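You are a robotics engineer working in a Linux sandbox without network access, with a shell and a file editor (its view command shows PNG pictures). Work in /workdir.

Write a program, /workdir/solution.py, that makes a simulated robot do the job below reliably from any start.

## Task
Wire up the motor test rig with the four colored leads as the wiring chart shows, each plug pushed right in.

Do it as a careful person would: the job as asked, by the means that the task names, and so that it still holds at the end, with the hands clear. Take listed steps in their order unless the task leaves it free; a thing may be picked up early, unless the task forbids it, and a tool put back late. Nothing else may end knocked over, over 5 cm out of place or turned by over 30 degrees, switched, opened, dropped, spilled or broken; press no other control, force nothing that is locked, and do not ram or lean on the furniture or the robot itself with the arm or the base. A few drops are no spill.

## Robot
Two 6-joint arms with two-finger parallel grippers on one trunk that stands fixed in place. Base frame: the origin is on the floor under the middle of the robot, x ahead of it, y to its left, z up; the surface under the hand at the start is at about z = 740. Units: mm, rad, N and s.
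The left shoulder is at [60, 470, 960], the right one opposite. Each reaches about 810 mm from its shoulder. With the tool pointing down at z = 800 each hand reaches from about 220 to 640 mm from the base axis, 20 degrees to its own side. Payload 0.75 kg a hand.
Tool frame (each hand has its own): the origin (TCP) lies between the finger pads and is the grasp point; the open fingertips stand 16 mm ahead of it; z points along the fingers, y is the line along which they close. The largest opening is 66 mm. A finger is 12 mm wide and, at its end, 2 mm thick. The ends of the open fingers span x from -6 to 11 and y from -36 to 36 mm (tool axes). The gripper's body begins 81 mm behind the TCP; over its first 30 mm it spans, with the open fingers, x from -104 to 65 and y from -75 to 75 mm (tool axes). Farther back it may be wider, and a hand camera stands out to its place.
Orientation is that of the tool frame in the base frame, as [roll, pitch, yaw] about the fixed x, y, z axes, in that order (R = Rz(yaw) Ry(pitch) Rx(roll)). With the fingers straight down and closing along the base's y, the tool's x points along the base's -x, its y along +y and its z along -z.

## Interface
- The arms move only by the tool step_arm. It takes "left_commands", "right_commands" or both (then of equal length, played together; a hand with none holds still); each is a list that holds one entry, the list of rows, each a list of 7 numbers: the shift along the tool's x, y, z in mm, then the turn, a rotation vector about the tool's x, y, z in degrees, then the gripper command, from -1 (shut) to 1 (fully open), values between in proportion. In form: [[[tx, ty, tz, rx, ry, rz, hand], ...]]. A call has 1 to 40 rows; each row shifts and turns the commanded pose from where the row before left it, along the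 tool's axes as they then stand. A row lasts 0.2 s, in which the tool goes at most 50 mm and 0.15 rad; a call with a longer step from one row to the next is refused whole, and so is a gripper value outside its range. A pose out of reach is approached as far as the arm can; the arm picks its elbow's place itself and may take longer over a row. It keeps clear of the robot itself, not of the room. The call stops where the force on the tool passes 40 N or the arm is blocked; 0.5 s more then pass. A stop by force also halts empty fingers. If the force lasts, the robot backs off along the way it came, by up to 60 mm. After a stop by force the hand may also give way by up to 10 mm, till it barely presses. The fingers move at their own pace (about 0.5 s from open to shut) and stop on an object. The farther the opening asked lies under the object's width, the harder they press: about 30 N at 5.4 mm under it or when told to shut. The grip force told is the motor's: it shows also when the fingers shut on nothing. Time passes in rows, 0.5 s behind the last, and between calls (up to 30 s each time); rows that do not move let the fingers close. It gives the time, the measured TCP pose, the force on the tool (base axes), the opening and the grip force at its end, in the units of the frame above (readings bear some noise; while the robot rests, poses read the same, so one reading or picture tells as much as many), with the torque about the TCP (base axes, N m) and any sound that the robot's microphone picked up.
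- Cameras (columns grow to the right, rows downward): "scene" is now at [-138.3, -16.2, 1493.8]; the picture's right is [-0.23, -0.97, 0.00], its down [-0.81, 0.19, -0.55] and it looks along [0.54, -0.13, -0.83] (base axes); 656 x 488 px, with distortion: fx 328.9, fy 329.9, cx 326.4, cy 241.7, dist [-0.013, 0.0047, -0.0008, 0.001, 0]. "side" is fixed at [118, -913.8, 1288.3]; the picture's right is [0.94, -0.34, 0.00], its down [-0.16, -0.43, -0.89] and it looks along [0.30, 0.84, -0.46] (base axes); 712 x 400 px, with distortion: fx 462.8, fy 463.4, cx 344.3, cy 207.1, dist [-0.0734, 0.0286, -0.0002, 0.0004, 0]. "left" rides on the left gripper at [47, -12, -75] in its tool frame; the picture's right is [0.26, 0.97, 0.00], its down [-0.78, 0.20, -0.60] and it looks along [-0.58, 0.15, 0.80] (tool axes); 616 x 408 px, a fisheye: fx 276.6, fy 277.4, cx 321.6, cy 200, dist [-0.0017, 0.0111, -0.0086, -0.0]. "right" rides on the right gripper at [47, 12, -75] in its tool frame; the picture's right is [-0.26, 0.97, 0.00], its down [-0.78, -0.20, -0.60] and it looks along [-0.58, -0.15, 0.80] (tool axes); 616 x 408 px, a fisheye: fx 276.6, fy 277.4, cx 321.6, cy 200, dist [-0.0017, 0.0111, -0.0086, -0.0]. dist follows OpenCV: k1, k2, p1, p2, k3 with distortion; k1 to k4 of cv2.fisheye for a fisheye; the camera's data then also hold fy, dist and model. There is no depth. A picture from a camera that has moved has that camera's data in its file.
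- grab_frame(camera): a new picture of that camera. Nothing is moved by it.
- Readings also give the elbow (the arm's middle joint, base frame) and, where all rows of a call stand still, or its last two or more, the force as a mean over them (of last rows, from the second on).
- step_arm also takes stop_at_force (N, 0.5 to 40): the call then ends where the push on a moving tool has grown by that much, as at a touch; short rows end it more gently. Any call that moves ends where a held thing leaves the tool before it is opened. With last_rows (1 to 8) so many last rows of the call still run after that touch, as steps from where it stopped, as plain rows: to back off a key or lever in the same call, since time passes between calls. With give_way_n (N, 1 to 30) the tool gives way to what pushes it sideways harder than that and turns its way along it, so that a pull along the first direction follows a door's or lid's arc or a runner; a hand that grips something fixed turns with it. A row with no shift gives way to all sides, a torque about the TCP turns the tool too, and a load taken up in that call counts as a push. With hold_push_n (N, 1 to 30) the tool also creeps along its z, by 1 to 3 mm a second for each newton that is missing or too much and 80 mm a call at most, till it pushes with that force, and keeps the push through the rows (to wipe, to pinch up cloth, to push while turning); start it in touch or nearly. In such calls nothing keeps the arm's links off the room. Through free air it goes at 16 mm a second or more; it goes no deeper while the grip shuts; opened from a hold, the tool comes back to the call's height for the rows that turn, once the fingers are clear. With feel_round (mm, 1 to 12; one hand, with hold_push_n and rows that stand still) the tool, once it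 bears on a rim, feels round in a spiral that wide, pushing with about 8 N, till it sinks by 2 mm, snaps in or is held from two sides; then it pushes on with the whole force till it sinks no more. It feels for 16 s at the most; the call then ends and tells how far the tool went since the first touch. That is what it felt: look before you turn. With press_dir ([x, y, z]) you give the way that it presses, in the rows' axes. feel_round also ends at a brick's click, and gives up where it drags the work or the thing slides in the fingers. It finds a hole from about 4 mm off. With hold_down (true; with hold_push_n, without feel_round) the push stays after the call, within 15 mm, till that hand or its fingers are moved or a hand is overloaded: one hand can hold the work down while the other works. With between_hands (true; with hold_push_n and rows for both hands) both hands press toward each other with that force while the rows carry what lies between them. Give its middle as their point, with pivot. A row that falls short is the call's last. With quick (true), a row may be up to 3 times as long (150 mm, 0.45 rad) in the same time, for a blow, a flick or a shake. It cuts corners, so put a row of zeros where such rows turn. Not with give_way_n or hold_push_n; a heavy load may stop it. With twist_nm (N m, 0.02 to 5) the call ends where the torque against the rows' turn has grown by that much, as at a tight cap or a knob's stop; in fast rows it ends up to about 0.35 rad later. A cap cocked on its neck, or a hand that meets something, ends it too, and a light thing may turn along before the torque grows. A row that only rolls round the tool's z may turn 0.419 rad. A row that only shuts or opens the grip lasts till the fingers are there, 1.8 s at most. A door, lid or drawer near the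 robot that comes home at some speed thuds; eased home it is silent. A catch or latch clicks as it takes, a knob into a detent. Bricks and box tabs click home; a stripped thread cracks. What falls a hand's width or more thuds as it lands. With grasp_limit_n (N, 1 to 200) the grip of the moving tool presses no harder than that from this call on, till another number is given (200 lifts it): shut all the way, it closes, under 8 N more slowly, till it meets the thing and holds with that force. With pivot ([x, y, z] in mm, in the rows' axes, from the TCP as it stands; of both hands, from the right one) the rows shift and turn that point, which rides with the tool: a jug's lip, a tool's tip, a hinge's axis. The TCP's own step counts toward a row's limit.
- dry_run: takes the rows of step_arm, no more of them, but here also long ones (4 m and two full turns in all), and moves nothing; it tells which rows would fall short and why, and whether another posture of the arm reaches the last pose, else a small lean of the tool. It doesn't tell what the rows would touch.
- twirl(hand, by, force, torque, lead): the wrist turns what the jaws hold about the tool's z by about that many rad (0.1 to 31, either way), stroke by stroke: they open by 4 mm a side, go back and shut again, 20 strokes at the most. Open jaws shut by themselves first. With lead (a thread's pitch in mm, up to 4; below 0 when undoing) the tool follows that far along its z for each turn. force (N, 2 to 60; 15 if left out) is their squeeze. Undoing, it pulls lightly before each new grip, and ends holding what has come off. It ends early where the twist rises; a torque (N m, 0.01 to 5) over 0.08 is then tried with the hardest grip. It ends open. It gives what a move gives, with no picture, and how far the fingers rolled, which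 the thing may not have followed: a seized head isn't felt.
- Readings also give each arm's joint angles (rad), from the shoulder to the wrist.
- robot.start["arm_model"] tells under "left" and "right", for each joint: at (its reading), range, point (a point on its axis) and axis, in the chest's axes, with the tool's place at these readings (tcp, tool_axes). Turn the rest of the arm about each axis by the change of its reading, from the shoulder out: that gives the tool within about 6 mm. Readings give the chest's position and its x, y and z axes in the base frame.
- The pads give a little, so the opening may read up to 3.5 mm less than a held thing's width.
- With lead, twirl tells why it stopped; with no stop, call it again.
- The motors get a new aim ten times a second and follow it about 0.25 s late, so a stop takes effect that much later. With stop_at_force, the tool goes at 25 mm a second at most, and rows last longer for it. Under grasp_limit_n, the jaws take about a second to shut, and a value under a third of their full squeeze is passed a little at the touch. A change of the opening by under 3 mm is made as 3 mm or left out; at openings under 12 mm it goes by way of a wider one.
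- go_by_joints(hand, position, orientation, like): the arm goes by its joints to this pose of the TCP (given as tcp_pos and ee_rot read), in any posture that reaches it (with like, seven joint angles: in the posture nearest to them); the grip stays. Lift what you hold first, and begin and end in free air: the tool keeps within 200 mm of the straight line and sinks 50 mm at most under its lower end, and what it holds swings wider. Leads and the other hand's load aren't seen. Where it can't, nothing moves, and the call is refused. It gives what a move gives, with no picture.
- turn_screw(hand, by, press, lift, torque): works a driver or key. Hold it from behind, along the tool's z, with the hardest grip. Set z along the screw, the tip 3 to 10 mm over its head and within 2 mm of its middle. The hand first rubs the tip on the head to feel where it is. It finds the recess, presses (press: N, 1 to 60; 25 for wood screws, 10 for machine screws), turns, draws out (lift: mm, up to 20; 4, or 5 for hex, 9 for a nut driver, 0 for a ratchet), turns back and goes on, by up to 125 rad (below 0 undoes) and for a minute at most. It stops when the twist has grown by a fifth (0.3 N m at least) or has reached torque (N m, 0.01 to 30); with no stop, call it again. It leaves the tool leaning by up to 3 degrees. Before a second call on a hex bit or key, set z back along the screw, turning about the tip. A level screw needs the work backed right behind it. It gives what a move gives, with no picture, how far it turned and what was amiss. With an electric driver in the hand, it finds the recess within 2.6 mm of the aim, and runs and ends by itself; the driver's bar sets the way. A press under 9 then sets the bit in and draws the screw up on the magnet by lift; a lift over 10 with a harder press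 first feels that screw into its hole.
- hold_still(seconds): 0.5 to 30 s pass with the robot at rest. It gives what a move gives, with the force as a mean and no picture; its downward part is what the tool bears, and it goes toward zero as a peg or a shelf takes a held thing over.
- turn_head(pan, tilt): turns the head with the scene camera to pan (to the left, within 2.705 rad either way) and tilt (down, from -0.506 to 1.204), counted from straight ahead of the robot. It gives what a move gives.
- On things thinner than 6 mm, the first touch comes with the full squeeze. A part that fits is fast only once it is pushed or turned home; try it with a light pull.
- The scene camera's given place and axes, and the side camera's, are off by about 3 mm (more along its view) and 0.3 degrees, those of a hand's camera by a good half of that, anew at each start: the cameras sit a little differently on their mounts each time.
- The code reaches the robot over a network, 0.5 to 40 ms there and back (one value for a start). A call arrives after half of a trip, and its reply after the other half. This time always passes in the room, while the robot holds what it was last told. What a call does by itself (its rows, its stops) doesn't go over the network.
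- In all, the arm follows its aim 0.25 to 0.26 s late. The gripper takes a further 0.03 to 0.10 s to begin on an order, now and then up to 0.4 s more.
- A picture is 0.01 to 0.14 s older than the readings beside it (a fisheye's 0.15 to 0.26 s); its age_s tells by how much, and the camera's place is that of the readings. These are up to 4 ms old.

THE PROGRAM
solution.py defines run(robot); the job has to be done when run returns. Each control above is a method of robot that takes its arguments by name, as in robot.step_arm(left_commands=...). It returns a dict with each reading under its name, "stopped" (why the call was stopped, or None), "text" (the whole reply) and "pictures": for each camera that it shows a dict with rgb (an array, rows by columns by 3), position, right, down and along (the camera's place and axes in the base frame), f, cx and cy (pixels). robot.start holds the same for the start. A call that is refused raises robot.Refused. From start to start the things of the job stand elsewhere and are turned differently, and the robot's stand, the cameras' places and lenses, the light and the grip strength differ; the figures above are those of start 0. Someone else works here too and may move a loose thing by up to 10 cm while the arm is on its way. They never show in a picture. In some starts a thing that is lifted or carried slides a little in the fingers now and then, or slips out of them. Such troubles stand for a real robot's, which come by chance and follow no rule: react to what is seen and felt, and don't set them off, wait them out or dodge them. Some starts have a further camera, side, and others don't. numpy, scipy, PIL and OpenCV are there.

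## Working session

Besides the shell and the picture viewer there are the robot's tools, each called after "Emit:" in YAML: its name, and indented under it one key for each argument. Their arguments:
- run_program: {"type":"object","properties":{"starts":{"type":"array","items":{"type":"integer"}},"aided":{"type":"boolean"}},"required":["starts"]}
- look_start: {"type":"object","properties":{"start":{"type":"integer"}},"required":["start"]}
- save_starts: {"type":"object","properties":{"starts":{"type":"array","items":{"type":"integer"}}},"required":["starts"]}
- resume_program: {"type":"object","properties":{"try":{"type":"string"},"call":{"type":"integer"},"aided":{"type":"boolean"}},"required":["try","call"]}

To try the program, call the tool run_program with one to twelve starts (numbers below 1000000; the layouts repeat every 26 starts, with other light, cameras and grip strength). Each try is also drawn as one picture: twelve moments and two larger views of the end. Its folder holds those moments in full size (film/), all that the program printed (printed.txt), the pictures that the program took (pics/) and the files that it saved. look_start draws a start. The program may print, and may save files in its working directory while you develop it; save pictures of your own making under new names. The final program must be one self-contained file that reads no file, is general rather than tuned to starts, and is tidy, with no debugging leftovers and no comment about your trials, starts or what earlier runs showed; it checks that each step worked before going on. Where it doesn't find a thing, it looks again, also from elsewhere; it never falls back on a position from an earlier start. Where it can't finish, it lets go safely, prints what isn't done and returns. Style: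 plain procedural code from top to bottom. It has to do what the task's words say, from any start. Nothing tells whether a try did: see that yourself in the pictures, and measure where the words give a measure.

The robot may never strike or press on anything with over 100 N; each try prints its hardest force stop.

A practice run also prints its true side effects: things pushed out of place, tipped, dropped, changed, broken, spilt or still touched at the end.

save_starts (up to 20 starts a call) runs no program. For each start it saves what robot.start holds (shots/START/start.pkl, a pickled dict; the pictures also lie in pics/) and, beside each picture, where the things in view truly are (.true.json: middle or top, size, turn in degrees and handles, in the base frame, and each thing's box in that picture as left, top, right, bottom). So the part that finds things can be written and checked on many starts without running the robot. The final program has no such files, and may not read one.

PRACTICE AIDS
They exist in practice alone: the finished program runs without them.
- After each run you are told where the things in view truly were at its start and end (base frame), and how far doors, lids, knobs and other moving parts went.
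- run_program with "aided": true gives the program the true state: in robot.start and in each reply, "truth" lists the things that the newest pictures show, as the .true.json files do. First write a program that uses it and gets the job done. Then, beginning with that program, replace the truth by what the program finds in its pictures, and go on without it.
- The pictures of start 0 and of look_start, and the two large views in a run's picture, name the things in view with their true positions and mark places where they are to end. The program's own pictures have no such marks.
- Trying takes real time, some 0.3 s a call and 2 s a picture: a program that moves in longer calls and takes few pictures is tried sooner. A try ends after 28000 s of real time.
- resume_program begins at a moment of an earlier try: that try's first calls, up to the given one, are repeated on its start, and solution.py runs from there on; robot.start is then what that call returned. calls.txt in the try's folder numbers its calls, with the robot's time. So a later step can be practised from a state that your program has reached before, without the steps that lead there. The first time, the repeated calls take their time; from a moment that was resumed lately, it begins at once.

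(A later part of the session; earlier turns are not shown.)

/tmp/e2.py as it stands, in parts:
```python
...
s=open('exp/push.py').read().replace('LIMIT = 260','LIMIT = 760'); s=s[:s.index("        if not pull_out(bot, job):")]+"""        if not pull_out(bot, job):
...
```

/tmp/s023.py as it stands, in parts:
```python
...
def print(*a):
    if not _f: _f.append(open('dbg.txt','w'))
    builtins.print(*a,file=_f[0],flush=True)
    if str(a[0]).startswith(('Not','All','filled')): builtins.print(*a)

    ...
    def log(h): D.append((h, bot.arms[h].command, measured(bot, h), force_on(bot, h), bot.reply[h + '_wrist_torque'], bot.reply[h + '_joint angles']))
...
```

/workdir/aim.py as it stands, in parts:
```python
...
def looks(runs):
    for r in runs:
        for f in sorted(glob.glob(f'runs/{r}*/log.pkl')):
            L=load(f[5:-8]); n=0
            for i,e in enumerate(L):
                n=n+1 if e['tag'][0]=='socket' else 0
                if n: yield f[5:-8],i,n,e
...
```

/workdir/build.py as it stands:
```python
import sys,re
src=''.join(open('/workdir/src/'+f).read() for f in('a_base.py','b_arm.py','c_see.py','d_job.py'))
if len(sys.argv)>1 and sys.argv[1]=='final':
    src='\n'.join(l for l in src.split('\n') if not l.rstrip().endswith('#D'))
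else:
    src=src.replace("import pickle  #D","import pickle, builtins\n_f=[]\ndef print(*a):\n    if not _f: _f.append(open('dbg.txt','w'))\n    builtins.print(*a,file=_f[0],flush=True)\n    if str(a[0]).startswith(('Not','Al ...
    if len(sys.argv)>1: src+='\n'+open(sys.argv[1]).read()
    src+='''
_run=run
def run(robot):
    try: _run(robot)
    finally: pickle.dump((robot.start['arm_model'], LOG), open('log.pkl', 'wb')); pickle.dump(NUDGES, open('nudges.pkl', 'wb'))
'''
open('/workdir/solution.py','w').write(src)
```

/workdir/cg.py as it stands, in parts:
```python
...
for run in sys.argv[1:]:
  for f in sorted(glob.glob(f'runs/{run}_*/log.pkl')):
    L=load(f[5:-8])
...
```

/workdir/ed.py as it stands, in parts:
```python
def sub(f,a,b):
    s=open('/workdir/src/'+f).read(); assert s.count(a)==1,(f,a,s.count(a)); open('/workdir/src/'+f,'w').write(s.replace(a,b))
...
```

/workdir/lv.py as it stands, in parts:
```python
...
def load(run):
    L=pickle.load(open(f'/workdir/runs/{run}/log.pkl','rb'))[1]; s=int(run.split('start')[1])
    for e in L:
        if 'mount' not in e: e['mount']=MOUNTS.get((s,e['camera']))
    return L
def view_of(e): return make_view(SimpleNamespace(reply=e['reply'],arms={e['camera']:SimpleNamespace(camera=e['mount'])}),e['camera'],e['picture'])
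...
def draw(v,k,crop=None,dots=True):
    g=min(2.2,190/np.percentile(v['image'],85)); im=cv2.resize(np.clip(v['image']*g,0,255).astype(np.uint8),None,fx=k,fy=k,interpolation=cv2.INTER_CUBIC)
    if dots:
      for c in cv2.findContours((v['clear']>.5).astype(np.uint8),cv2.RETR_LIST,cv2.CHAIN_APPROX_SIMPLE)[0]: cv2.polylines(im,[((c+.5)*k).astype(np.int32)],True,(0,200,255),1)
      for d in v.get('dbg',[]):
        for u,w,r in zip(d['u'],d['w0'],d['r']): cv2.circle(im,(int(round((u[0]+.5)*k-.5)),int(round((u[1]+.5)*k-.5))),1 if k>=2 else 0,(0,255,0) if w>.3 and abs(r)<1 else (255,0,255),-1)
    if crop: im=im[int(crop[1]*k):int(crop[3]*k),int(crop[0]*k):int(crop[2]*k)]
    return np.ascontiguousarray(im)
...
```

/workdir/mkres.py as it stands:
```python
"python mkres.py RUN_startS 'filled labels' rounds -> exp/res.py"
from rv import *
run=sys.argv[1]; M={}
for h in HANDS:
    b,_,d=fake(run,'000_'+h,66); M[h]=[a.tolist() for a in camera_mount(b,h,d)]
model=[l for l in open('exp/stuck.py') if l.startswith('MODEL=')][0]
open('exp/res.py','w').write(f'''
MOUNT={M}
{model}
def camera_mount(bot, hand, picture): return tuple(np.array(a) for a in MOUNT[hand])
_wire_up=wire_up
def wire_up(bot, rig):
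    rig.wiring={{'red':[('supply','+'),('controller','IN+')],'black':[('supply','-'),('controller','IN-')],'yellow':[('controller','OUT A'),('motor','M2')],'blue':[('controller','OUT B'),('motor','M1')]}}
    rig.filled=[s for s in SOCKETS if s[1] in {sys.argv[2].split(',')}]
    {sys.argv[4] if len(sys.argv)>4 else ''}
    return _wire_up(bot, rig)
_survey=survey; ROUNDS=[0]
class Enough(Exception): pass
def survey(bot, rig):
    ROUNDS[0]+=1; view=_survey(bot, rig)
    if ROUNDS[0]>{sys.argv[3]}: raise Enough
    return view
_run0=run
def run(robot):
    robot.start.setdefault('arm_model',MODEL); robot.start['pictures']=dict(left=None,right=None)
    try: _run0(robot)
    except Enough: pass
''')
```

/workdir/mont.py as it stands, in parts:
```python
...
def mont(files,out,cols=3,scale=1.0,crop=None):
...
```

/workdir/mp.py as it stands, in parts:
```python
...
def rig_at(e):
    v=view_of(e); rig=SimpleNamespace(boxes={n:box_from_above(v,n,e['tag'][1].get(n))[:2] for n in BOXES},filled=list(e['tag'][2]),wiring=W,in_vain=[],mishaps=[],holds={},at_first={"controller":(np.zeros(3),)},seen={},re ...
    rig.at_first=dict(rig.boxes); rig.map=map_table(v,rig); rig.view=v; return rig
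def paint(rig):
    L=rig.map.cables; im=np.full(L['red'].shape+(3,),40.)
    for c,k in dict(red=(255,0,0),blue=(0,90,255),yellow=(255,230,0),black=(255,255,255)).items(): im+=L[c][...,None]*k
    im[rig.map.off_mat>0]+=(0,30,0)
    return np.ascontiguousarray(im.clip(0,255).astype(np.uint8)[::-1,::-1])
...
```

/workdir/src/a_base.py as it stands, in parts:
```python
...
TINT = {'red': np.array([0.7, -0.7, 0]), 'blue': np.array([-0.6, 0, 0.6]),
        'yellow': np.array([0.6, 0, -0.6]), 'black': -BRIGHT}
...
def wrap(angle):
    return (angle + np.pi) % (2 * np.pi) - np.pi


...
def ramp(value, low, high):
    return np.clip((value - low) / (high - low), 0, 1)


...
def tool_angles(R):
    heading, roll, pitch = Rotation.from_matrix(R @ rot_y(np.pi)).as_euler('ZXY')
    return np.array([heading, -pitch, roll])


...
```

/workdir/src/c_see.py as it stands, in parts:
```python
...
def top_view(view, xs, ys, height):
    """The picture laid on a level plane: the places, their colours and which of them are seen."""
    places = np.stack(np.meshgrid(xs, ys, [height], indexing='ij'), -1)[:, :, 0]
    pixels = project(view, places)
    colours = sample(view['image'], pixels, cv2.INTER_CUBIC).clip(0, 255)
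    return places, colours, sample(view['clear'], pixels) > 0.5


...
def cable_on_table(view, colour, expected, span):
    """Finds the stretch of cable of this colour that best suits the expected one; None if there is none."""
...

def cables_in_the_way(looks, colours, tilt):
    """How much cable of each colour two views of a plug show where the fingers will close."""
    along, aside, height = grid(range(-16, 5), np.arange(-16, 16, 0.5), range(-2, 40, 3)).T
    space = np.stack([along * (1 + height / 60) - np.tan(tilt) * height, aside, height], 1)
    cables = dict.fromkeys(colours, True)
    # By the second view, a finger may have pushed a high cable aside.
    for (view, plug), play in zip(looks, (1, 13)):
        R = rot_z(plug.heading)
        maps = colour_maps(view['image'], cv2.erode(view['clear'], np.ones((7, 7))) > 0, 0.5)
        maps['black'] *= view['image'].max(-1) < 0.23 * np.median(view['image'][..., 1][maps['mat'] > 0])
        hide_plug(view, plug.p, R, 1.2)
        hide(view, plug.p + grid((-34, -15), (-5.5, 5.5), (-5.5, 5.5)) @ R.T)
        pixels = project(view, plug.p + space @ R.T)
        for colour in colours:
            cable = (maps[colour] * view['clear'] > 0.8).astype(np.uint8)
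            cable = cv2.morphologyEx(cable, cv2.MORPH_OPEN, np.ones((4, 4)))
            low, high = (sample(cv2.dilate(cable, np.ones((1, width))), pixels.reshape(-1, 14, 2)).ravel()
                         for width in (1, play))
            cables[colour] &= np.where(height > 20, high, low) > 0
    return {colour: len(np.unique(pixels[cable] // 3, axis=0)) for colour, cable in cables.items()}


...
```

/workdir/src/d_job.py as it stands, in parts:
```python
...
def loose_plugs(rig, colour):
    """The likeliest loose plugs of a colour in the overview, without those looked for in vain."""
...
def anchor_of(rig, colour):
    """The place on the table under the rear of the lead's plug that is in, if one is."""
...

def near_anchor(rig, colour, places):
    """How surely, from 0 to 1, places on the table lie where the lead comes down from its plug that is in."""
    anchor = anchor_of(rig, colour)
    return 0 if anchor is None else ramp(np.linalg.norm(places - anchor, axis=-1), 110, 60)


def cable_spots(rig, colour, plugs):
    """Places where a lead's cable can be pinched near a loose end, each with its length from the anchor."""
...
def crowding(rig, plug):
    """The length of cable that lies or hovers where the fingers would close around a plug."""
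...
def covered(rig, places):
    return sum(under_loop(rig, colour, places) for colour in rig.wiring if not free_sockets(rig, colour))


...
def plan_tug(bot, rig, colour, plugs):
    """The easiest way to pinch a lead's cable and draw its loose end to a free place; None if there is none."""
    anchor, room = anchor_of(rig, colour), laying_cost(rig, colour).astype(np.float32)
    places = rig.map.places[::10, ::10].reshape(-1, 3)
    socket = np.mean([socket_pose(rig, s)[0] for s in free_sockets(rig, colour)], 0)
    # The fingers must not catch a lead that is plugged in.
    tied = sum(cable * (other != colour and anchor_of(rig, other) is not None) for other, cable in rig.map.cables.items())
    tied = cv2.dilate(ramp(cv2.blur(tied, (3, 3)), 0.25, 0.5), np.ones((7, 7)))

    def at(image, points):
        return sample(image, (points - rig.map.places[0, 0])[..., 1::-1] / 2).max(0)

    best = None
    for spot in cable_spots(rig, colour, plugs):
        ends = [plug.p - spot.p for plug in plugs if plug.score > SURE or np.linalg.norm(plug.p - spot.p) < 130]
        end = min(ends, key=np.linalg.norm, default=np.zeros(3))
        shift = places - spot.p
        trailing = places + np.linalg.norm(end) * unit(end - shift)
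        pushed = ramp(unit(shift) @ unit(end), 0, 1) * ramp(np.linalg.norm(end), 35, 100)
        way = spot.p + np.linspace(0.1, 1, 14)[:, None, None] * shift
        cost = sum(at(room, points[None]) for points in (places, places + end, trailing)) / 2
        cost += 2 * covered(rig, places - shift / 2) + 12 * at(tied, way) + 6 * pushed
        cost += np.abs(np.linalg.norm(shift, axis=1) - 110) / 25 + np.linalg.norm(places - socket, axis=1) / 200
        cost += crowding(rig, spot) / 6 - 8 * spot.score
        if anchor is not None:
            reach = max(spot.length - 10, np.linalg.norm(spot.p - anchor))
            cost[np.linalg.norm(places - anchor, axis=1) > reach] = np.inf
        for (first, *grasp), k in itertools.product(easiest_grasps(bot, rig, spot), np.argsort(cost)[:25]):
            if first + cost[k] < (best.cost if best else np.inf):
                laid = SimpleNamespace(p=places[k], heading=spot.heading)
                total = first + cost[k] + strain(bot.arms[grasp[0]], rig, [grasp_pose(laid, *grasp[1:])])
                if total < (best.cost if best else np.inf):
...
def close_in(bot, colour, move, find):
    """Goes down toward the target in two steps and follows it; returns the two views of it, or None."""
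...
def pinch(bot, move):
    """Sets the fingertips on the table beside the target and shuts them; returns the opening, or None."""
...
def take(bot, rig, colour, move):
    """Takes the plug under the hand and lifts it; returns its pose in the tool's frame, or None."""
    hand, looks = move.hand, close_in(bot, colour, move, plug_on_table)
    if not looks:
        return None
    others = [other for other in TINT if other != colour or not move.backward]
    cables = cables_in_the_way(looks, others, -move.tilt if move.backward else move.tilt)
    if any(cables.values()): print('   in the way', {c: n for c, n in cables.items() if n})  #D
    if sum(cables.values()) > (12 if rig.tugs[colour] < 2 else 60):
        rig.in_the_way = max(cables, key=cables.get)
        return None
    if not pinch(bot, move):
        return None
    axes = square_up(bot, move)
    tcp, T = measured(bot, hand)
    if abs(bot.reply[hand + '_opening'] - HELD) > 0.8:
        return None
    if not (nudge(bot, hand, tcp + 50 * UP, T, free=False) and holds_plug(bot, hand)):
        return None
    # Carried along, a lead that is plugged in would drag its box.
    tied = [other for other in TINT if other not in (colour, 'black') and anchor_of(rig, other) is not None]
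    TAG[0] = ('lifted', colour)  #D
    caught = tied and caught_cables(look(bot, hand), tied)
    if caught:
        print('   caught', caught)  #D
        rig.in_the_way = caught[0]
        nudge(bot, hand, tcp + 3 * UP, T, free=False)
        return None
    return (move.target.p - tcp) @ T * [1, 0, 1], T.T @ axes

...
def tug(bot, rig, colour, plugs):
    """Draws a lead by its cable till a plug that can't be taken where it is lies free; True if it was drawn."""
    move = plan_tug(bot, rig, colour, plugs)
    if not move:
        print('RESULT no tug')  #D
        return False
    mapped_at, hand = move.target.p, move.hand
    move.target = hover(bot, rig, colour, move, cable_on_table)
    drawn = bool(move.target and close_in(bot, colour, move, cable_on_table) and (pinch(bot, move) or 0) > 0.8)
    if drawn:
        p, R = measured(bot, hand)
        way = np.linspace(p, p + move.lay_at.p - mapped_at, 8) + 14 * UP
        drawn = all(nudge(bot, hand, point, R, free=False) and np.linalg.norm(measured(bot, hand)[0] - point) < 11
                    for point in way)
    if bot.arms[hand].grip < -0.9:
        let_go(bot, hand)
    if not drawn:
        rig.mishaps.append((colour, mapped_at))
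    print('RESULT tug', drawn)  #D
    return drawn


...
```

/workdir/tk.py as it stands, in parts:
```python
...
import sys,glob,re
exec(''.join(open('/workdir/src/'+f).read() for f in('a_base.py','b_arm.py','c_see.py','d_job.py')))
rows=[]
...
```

View /workdir/v/a.png

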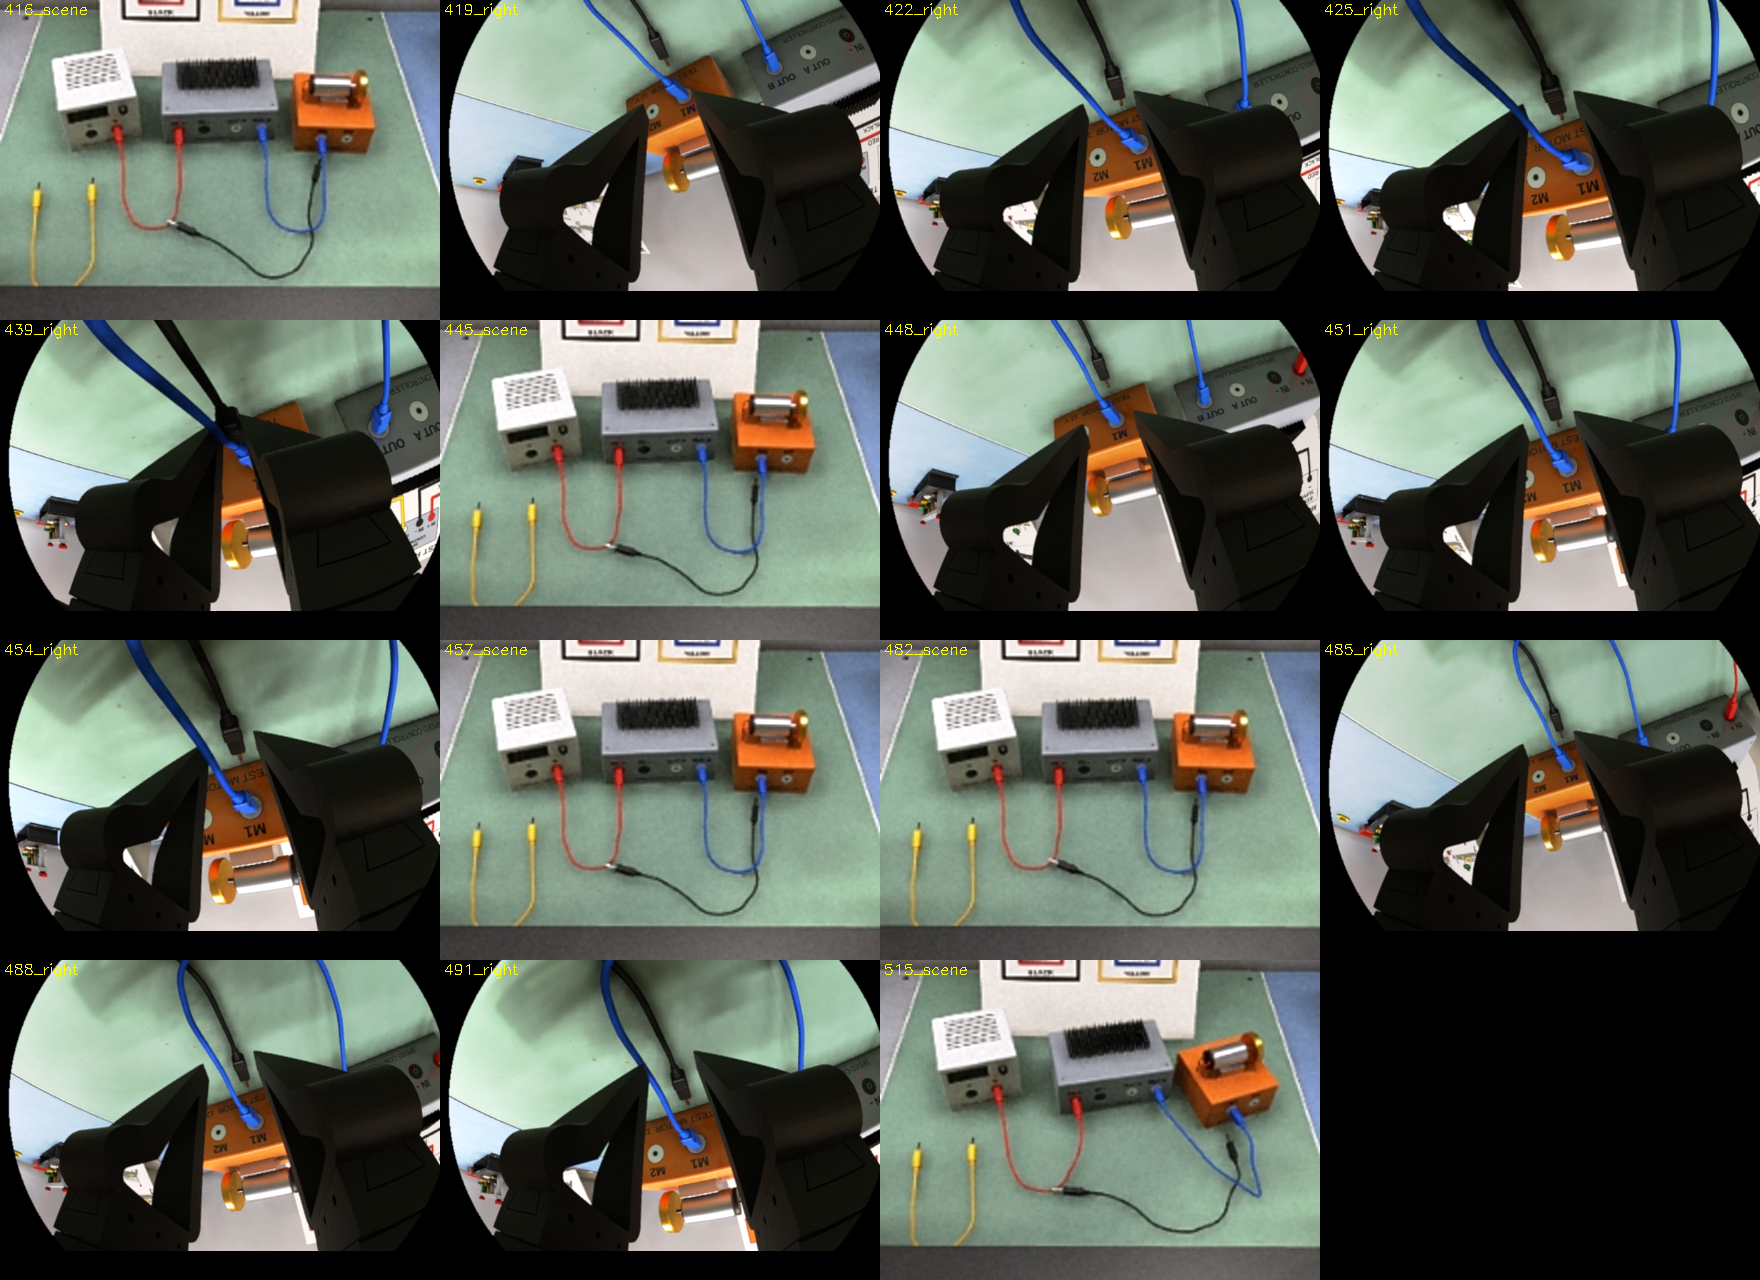

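```bash
cd /workdir; for f in runs/0{41,42,43,44,45,46,47,48,50}_*/dbg.txt; do grep -A3 'RESULT tug' $f 2>/dev/null | grep 'RESULT tug\|^ box' | cut -c1-60 | tr '\n' ';' | sed "s|^|$(echo $f | cut -d/ -f2) |" | cut -c1-330; grep -q 'RESULT tug' $f && echo; done 2>/dev/null; cat tg.py; sed -n '/^def cable_on_table/,/^def plug_outline/p' src/c_see.py
```

```text
041_start28 RESULT tug True;

041_start30 RESULT tug True;RESULT tug True;

041_start39 RESULT tug True;RESULT tug True;RESULT tug True;

041_start42 RESULT tug True;

041_start43 RESULT tug True;RESULT tug True;

041_start44 RESULT tug True; box controller [499.1  41.9 740. ] 10 0.88;

041_start50 RESULT tug False;RESULT tug False; box controller [492.7  40.4 740. ] -4 0.8;RESULT tug True;

042_start54 RESULT tug True;

042_start58 RESULT tug True;

042_start59 RESULT tug False;RESULT tug True;

042_start61 RESULT tug True;

042_start64 RESULT tug True;RESULT tug True;RESULT tug True;RESULT tug False;

047_start106 RESULT tug True;

047_start116 RESULT tug True;RESULT tug True;

047_start122 RESULT tug True;RESULT tug True;RESULT tug True;

047_start131 RESULT tug True;RESULT tug True;

047_start64 RESULT tug False;RESULT tug True;RESULT tug True;

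048_start208 RESULT tug False;RESULT tug False;RESULT tug False;RESULT tug False;RESULT tug False;RESULT tug False;RESULT tug False; box controller [ 512.2 -116.5  740. ] 4 0.89;RESULT tug False; box controller [ 511.1 -120.5  740. ] 6 0.88;RESULT tug False;

048_start214 RESULT tug True;

048_start215 RESULT tug True;

048_start220 RESULT tug True;RESULT tug False;RESULT tug True;RESULT tug True;

048_start226 RESULT tug True;

048_start227 RESULT tug True;RESULT tug True;

048_start232 RESULT tug True;RESULT tug True;

050_start236 RESULT tug True;

050_start243 RESULT tug True;RESULT tug True;RESULT tug True;

050_start245 RESULT tug True;

050_start247 RESULT tug True;RESULT tug True;

050_start251 RESULT tug True;RESULT tug True;

"forced tug plans drawn: python tg.py RUN/S/i/colour .."
from mp import *
import io, contextlib, multiprocessing as mpr
def one(a):
    r,s,i,c=a.split('/'); run=f'{r}_start{s}'; L=load(run); model=pickle.load(open(f'runs/{run}/log.pkl','rb'))[0]
    st={'arm_model':model,'chest axes':np.eye(3),'chest position':np.array(L[0]['reply']['chest position'])}
    bot=SimpleNamespace(arms={h:make_arm(st,h) for h in HANDS})
    with contextlib.redirect_stdout(io.StringIO()):
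        rig=rig_at(L[int(i)]); plugs=loose_plugs(rig,c); m=plan_tug(bot,rig,c,plugs); spots=cable_spots(rig,c,plugs)
    _,col,_=top_view(rig.view,np.arange(170,640,2.0),np.arange(-600,600,2.0),745.5)
    im=np.ascontiguousarray(col.astype(np.uint8)[::-1,::-1]); im=cv2.resize(im,None,fx=1.6,fy=1.6,interpolation=cv2.INTER_CUBIC)
    px=lambda p:(int((598-p[1])/2*1.6),int((638-p[0])/2*1.6))
    for q in plugs: cv2.circle(im,px(q.p),14,(255,255,255),1)
    for q in spots: cv2.circle(im,px(q.p),3,(255,0,255),1)
    if m: cv2.arrowedLine(im,px(m.target.p),px(m.lay_at.p),(255,0,255),1)
    im=np.ascontiguousarray(im[60:,170:-170]); cv2.putText(im,a+(' %s c%.1f L%d'%(m.hand,m.cost,m.target.length) if m else ' none'),(3,14),0,.5,(0,0,0),1); return im
with mpr.Pool(2) as P: mont(P.map(one,sys.argv[1:]),'/workdir/v/a.png',3)
def cable_on_table(view, colour, expected, span):
    """Finds the stretch of cable of this colour that best suits the expected one; None if there is none."""
    spots = spots_near(view, colour, CABLE_SHAPE, expected, span, 2)
    for spot in spots:
        spot.heading = expected.heading + wrap(2 * (spot.heading - expected.heading)) / 2
    print('   cable', colour, ['%s %.0f s%.2f' % (f.p, np.degrees(f.heading), f.score) for f in spots])  #D
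    return next((spot for spot in spots if spot.score > 0.3 and abs(spot.heading - expected.heading) < 0.8), None)


def plug_outline(eye, colour, held=False):
```

```bash
cd /workdir; cat mp.py | head -30; cat > tg2.py <<'E'
from mp import *
import io, contextlib
ims=[]
for run in sys.argv[1:]:
  for f in sorted(glob.glob(f'runs/{run}_*/log.pkl')):
    if 'RESULT tug' not in open(f[:-7]+'dbg.txt').read(): continue
    L=load(f[5:-8])
    for i,e in enumerate(L[:-3]):
        if e['tag'][0]=='survey' and all(L[i+k]['tag'][0]=='cable' for k in(1,2,3)):
            c=L[i+1]['tag'][1]
            with contextlib.redirect_stdout(io.StringIO()):
                rig=rig_at(e); looks=[]
                for k in(2,3):
                    v=view_of(L[i+k]); looks.append((v,cable_on_table(v,c,L[i+k]['tag'][2],20)))
            if not all(l[1] for l in looks): continue
            h,t,_=tool_angles(v['tool'][1]); back=abs(wrap(h-looks[1][1].heading))>1.5
            im=draw(v,1,(210,20,430,260),False)
            g=cables_in_the_way(looks,[k for k in TINT if k!=c],-t if back else t)
            g={k:n for k,n in g.items() if n}; tied=[k for k in g if anchor_of(rig,k) is not None]
            cov=covered(rig,L[i+1]['tag'][2].p)
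            print('T',f[5:-8],i,c,'cov %.2f'%cov,g,tied)
            if g or cov>.3: cv2.putText(im,f'{f[5:-8]} {i} {cov:.1f}',(3,14),0,.45,(255,255,0),1); cv2.putText(im,str(g),(3,230),0,.45,(255,255,0),1); ims.append(im)
mont(ims,'v/a.png',8)
E
python tg2.py 054 047 048 050 | grep '^T\|Error'
```

```text
from lv import *
import lv
_p=print
W={'red':[SOCKETS[1],SOCKETS[2]],'black':[SOCKETS[0],SOCKETS[3]],'yellow':[SOCKETS[4],SOCKETS[7]],'blue':[SOCKETS[5],SOCKETS[6]]}
def rig_at(e):
    v=view_of(e); rig=SimpleNamespace(boxes={n:box_from_above(v,n,e['tag'][1].get(n))[:2] for n in BOXES},filled=list(e['tag'][2]),wiring=W,in_vain=[],mishaps=[],holds={},at_first={"controller":(np.zeros(3),)},seen={},relays=Counter(),tugs=Counter(),failures=Counter())
    rig.at_first=dict(rig.boxes); rig.map=map_table(v,rig); rig.view=v; return rig
def paint(rig):
    L=rig.map.cables; im=np.full(L['red'].shape+(3,),40.)
    for c,k in dict(red=(255,0,0),blue=(0,90,255),yellow=(255,230,0),black=(255,255,255)).items(): im+=L[c][...,None]*k
    im[rig.map.off_mat>0]+=(0,30,0)
    return np.ascontiguousarray(im.clip(0,255).astype(np.uint8)[::-1,::-1])
if __name__=='__main__':
    ims=[]
    for a in sys.argv[2:]:
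        s,i=a.split('/'); rig=rig_at(load(f'{sys.argv[1]}_start{s}')[int(i)]); im=paint(rig); cv2.putText(im,a,(3,14),0,.5,(0,255,0),1); ims.append(im)
    mont(ims,'/workdir/v/a.png',3)
T 054_start311 9 black cov 0.00 {} []
T 054_start311 13 black cov 0.77 {'blue': 68} ['blue']
T 047_start106 60 black cov 0.00 {} []
T 047_start116 38 blue cov 0.00 {} []
T 047_start116 58 blue cov 0.00 {} []
T 047_start122 48 yellow cov 0.00 {} []
T 047_start122 101 black cov 0.00 {} []
T 047_start122 113 black cov 0.00 {} []
T 047_start131 81 black cov 1.00 {} []
T 047_start131 87 black cov 0.34 {} []
T 047_start64 46 blue cov 0.00 {} []
T 047_start64 50 blue cov 0.00 {} []
T 047_start64 132 black cov 0.00 {'yellow': 15} ['yellow']
T 048_start208 103 black cov 0.00 {} []
T 048_start208 107 black cov 0.00 {} []
T 048_start208 126 black cov 0.00 {} []
T 048_start208 141 black cov 0.00 {} []
T 048_start208 145 black cov 0.00 {} []
T 048_start208 149 black cov 0.00 {} []
T 048_start208 162 black cov 0.00 {} []
T 048_start208 166 black cov 0.00 {} []
T 048_start208 170 black cov 0.00 {} []
T 048_start214 83 black cov 0.00 {} []
T 048_start215 77 black cov 0.00 {'blue': 23} ['blue']
T 048_start220 38 blue cov 0.00 {} []
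T 048_start220 58 blue cov 0.00 {} []
T 048_start220 62 blue cov 0.00 {} []
T 048_start220 117 black cov 0.00 {} []
T 048_start226 75 red cov 0.00 {} []
T 048_start227 66 yellow cov 0.22 {} []
T 048_start227 78 yellow cov 0.00 {'black': 28} []
T 048_start232 53 black cov 0.00 {} []
T 048_start232 67 black cov 0.00 {'yellow': 49} []
T 050_start236 62 black cov 0.00 {} []
T 050_start243 114 black cov 0.00 {} []
T 050_start243 135 yellow cov 0.00 {} []
T 050_start243 143 yellow cov 0.00 {} []
T 050_start245 32 red cov 0.00 {'blue': 1} ['blue']
T 050_start247 31 blue cov 0.00 {} []
T 050_start247 52 black cov 0.00 {} []
T 050_start251 36 black cov 0.00 {} []
T 050_start251 53 black cov 0.00 {} []
```

View /workdir/v/a.png

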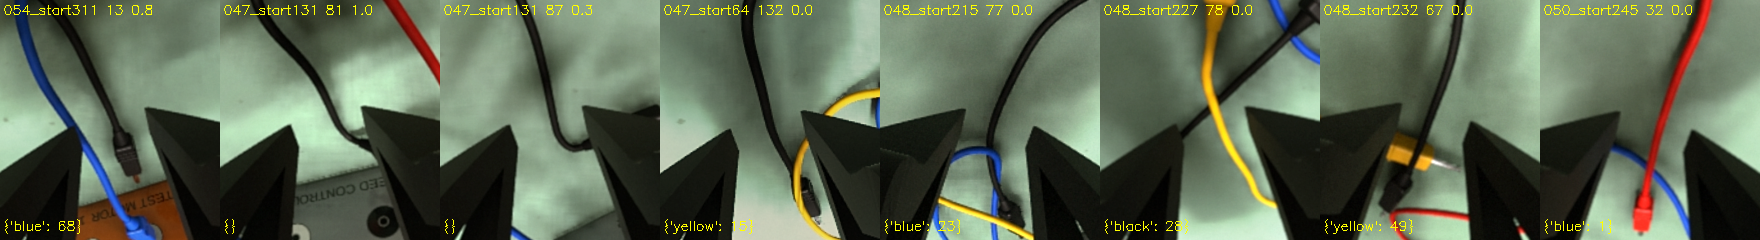

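```bash
cd /workdir; python - <<'E'
from ed import *
sub('c_see.py','''def cables_in_the_way(looks, colours, tilt):
    """How much cable of each colour two views of a plug show where the fingers will close."""
''','''def cables_in_the_way(looks, colours, move):
    """How much cable of each colour two views of a move's target show where the fingers will close."""
    tilt = -move.tilt if move.backward else move.tilt
''')
sub('d_job.py',"cables_in_the_way(looks, others, -move.tilt if move.backward else move.tilt)","cables_in_the_way(looks, others, move)")
sub('d_job.py','''def near_anchor(rig, colour, places):''','''def tied_leads(rig, colour):
    """The other leads that have a plug in: caught by the fingers, they would drag their boxes."""
    return [other for other in TINT if other != colour and anchor_of(rig, other) is not None]


def near_anchor(rig, colour, places):''')
sub('d_job.py','''    # The fingers must not catch a lead that is plugged in.
    tied = sum(cable * (other != colour and anchor_of(rig, other) is not None) for other, cable in rig.map.cables.items())
''','''    tied = sum(cable * (other in tied_leads(rig, colour)) for other, cable in rig.map.cables.items())
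''')
sub('d_job.py','''    # Carried along, a lead that is plugged in would drag its box.
    tied = [other for other in TINT if other not in (colour, 'black') and anchor_of(rig, other) is not None]
''','''    tied = [other for other in tied_leads(rig, colour) if other != 'black']   # black doesn't show on the fingers
''')
sub('d_job.py','''    drawn = bool(move.target and close_in(bot, colour, move, cable_on_table) and (pinch(bot, move) or 0) > 0.8)
''','''    looks = move.target and close_in(bot, colour, move, cable_on_table)
    clear = looks and sum(cables_in_the_way(looks, tied_leads(rig, colour), move).values()) < 30
    drawn = bool(clear and (pinch(bot, move) or 0) > 0.8)
''')
E
python - <<'E' | grep -v '^0'
from mp import *
L=load('054_start311'); rig=rig_at(L[12]); 
_,col,_=top_view(rig.view,np.arange(170,640,2.0),np.arange(-600,600,2.0),745.5)
a=np.ascontiguousarray(col.astype(np.uint8)[::-1,::-1]); b=paint(rig)
cv=np.dstack([covered(rig,rig.map.places)*255]*3)[::-1,::-1]
mont([cv2.resize(np.ascontiguousarray(x[60:,200:480].astype(np.uint8)),None,fx=2.2,fy=2.2) for x in (a,b,.5*a+.4*cv)],'v/a.png',3)
print([(s.p,round(float(s.score),2)) for s in cable_spots(rig,'black',loose_plugs(rig,'black'))])
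E
```

```text
Traceback (most recent call last):
  File "<stdin>", line 2, in <module>
  File "/workdir/mp.py", line 6, in rig_at
    v=view_of(e); rig=SimpleNamespace(boxes={n:box_from_above(v,n,e['tag'][1].get(n))[:2] for n in BOXES},filled=list(e['tag'][2]),wiring=W,in_vain=[],mishaps=[],holds={},at_first={"controller":(np.zeros(3),)},seen={},relays=Counter(),tugs=Counter(),failures=Counter())
                                                                  ^^^^^^^^^^^^^^^
AttributeError: 'str' object has no attribute 'get'
```

View /workdir/v/a.png

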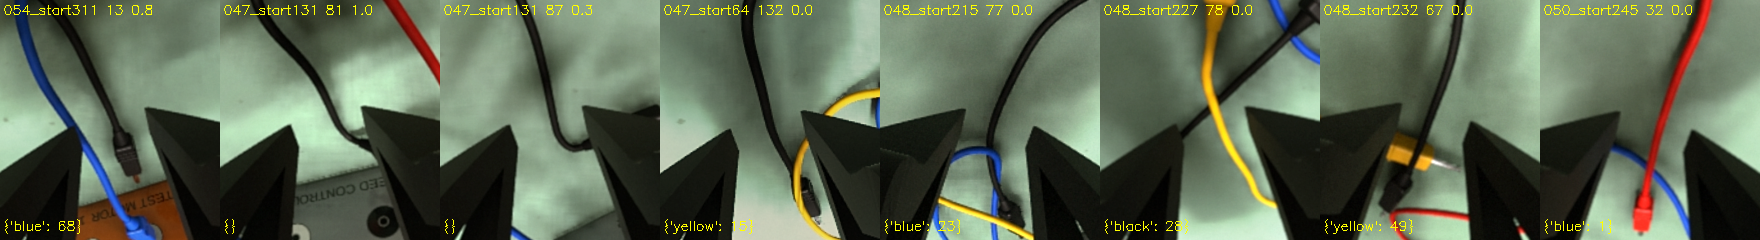

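```bash
cd /workdir; python - <<'E' | grep -v '^0'
from mp import *
L=load('054_start311'); rig=rig_at(L[13]); 
_,col,_=top_view(rig.view,np.arange(170,640,2.0),np.arange(-600,600,2.0),745.5)
a=np.ascontiguousarray(col.astype(np.uint8)[::-1,::-1]); b=paint(rig)
tied = sum(cable * (other in tied_leads(rig, 'black')) for other, cable in rig.map.cables.items())
t2 = cv2.dilate(ramp(cv2.blur(tied, (3, 3)), 0.25, 0.5), np.ones((7, 7)))
cv=np.dstack([covered(rig,rig.map.places)*255,t2*255,t2*0])[::-1,::-1]
mont([cv2.resize(np.ascontiguousarray(x[60:,200:480].astype(np.uint8)),None,fx=2.2,fy=2.2) for x in (a,b,.5*a+.4*cv)],'v/a.png',3)
print([(s.p,round(float(s.score),2)) for s in cable_spots(rig,'black',loose_plugs(rig,'black'))])
E
```

```text
[(array([300. ,  -6. , 745.5]), 0.95), (array([280. , -32. , 745.5]), 0.82), (array([ 378. , -164. ,  745.5]), 0.75), (array([260. , -56. , 745.5]), 0.73), (array([ 286. , -154. ,  745.5]), 0.64), (array([242. , -84. , 745.5]), 0.62)]
```

View /workdir/v/a.png

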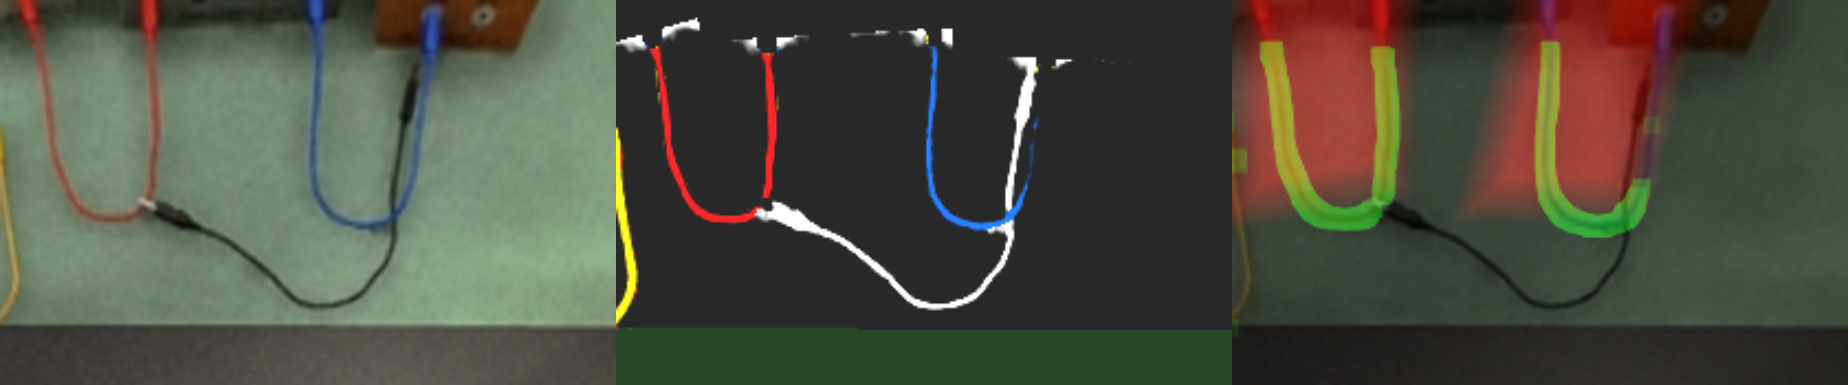

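```bash
cd /workdir; python - <<'E'
from ed import *
sub('d_job.py',"cost += crowding(rig, spot) / 6 - 8 * spot.score","cost += crowding(rig, spot) / 6 + 6 * covered(rig, spot.p) - 8 * spot.score")
E
python mkres.py 051_start311 '+,IN+,M1,OUT B' 5 "rig.mishaps=[('black',np.array([316,46,745.5]))]*2; rig.relays['black']=1" && python build.py exp/res.py
```

```text
mount left [ 48.1 -13.8 -78.6] 0.99
mount right [ 46.8  11.1 -74.8] 0.97
```

Emit:
resume_program:
  try: "051_start311"
  call: 366
  aided: true

```text
start 311: the program ran to its end; ended at 701 s after 166 calls; force stops 0; side effects: none; picture: runs/055_start311/film.png
truly, at the start (base frame, mm): red lead middle [297.0, 74.0, 743.0]; red plug middle [383.0, 155.0, 745.0], turned -69.0 degrees; red plug middle [415.0, 71.0, 745.0], turned -69.0 degrees; black lead middle [305.0, -197.0, 743.0]; black plug middle [422.0, -204.0, 745.0], turned -116.0 degrees; black plug middle [383.0, -285.0, 745.0], turned -116.0 degrees; yellow lead middle [270.0, 231.0, 743.0]; yellow plug middle [371.0, 290.0, 745.0], turned -82.0 degrees; yellow plug middle [383.0, 201.0, 745.0], turned -82.0 degrees; blue lead middle [264.0, -79.0, 743.0]; blue plug middle [351.0, 0.0, 745.0], turned -71.0 degrees; blue plug middle [381.0, -85.0, 745.0], turned -71.0 degrees; bench supply middle [544.0, 206.0, 796.0], turned -74.0 degrees; speed controller middle [556.0, -10.0, 789.0], turned -85.0 degrees; motor stand middle [536.0, -211.0, 806.0], turned -92.0 degrees; distance sensor middle [418.0, 475.0, 763.0], turned -90.0 degrees
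truly, at the end (base frame, mm): red lead middle [374.0, 101.0, 761.0]; red plug middle [481.0, 165.0, 780.0], turned -74.0 degrees; red plug middle [476.0, 59.0, 780.0], turned -87.0 degrees; black lead middle [321.0, 169.0, 757.0]; black plug middle [304.0, 26.0, 745.0], turned 12.0 degrees; black plug middle [469.0, 208.0, 780.0], turned 106.0 degrees; yellow lead middle [270.0, 231.0, 743.0]; yellow plug middle [371.0, 290.0, 745.0], turned -82.0 degrees; yellow plug middle [383.0, 201.0, 745.0], turned -82.0 degrees; blue lead middle [367.0, -132.0, 762.0]; blue plug middle [484.0, -85.0, 780.0], turned -86.0 degrees; blue plug middle [459.0, -186.0, 780.0], turned -93.0 degrees; rover controller middle [289.0, 503.0, 749.0], turned -98.0 degrees; distance sensor middle [418.0, 475.0, 763.0], turned -90.0 degrees; lithium cell middle [424.0, 532.0, 755.0], turned -90.0 degrees; gear motor middle [288.0, 598.0, 751.0], turned -175.0 degrees
truly, parts that move: motor pinion turns from 0 (shut) to 360 (open) degrees: 0 at the start, 0 to 0 on the way, 0 at the end
```

```bash
cd /workdir; grep '^==\|plan\|RESULT\|way\|caught\|grip\|^ box' runs/055_start311/dbg.txt | cut -c1-170; cp -r src src_056; python build.py
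```

```text
 box supply [493.6 191.5 740. ] 16 0.81
 box controller [498.7 -11.2 740. ] 3 0.86
 box motor [ 475.8 -206.8  740. ] -2 0.95
== black 496 [(array([320.,  44.]), 60, 1.14), (array([ 434., -178.]), -20, 1.09)]
 plan right [ 434.  -178.   745.5] -20 tilt 0.55 False ('supply', '-') (array([314. , 144. , 745.5]), 60) 11.0
   in the way {'blue': 41, 'yellow': 6}
RESULT not taken
== black 522 [(array([320.,  44.]), 60, 1.12), (array([ 434., -178.]), -20, 1.09)]
 plan right [ 434.  -178.   745.5] -20 tilt 0.55 False ('supply', '-') (array([314. , 144. , 745.5]), 60) 11.0
   in the way {'blue': 37, 'yellow': 2}
RESULT not taken
== black 538 [(array([320.,  44.]), 60, 1.12), (array([ 432., -178.]), -20, 1.1)]
 plan left [296.   -2.  745.5] -120 tilt 0.4 False None (array([ 270. , -100. ,  745.5]), -120) -4.0
   grip 1.9 28.8 [ 1.4 -1.1  1.1] [-1.9  2.5  2.4]
RESULT tug True
== black 574 [(array([ 424., -166.]), 20, 1.23), (array([294., -50.]), 70, 1.07)]
 plan right [294.  -50.  745.5] 70 tilt 0.25 False ('supply', '-') (array([362. ,   0. , 745.5]), -30) 6.9
   grip 9.9 29.2 [-0.8 -2.1 -1.2] [ 0.2 -0.1  2.5]
RESULT relay
== black 622 [(array([384.,  12.]), 10, 1.18), (array([ 408., -160.]), -30, 1.12)]
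 plan left [384.   12.  745.5] 10 tilt 0.45 False ('supply', '-') 0 0.5
   grip 9.9 29.0 [ 0.4 -0.2 -0.4] [-3.3  6.7  2.3]
RESULT in -
```

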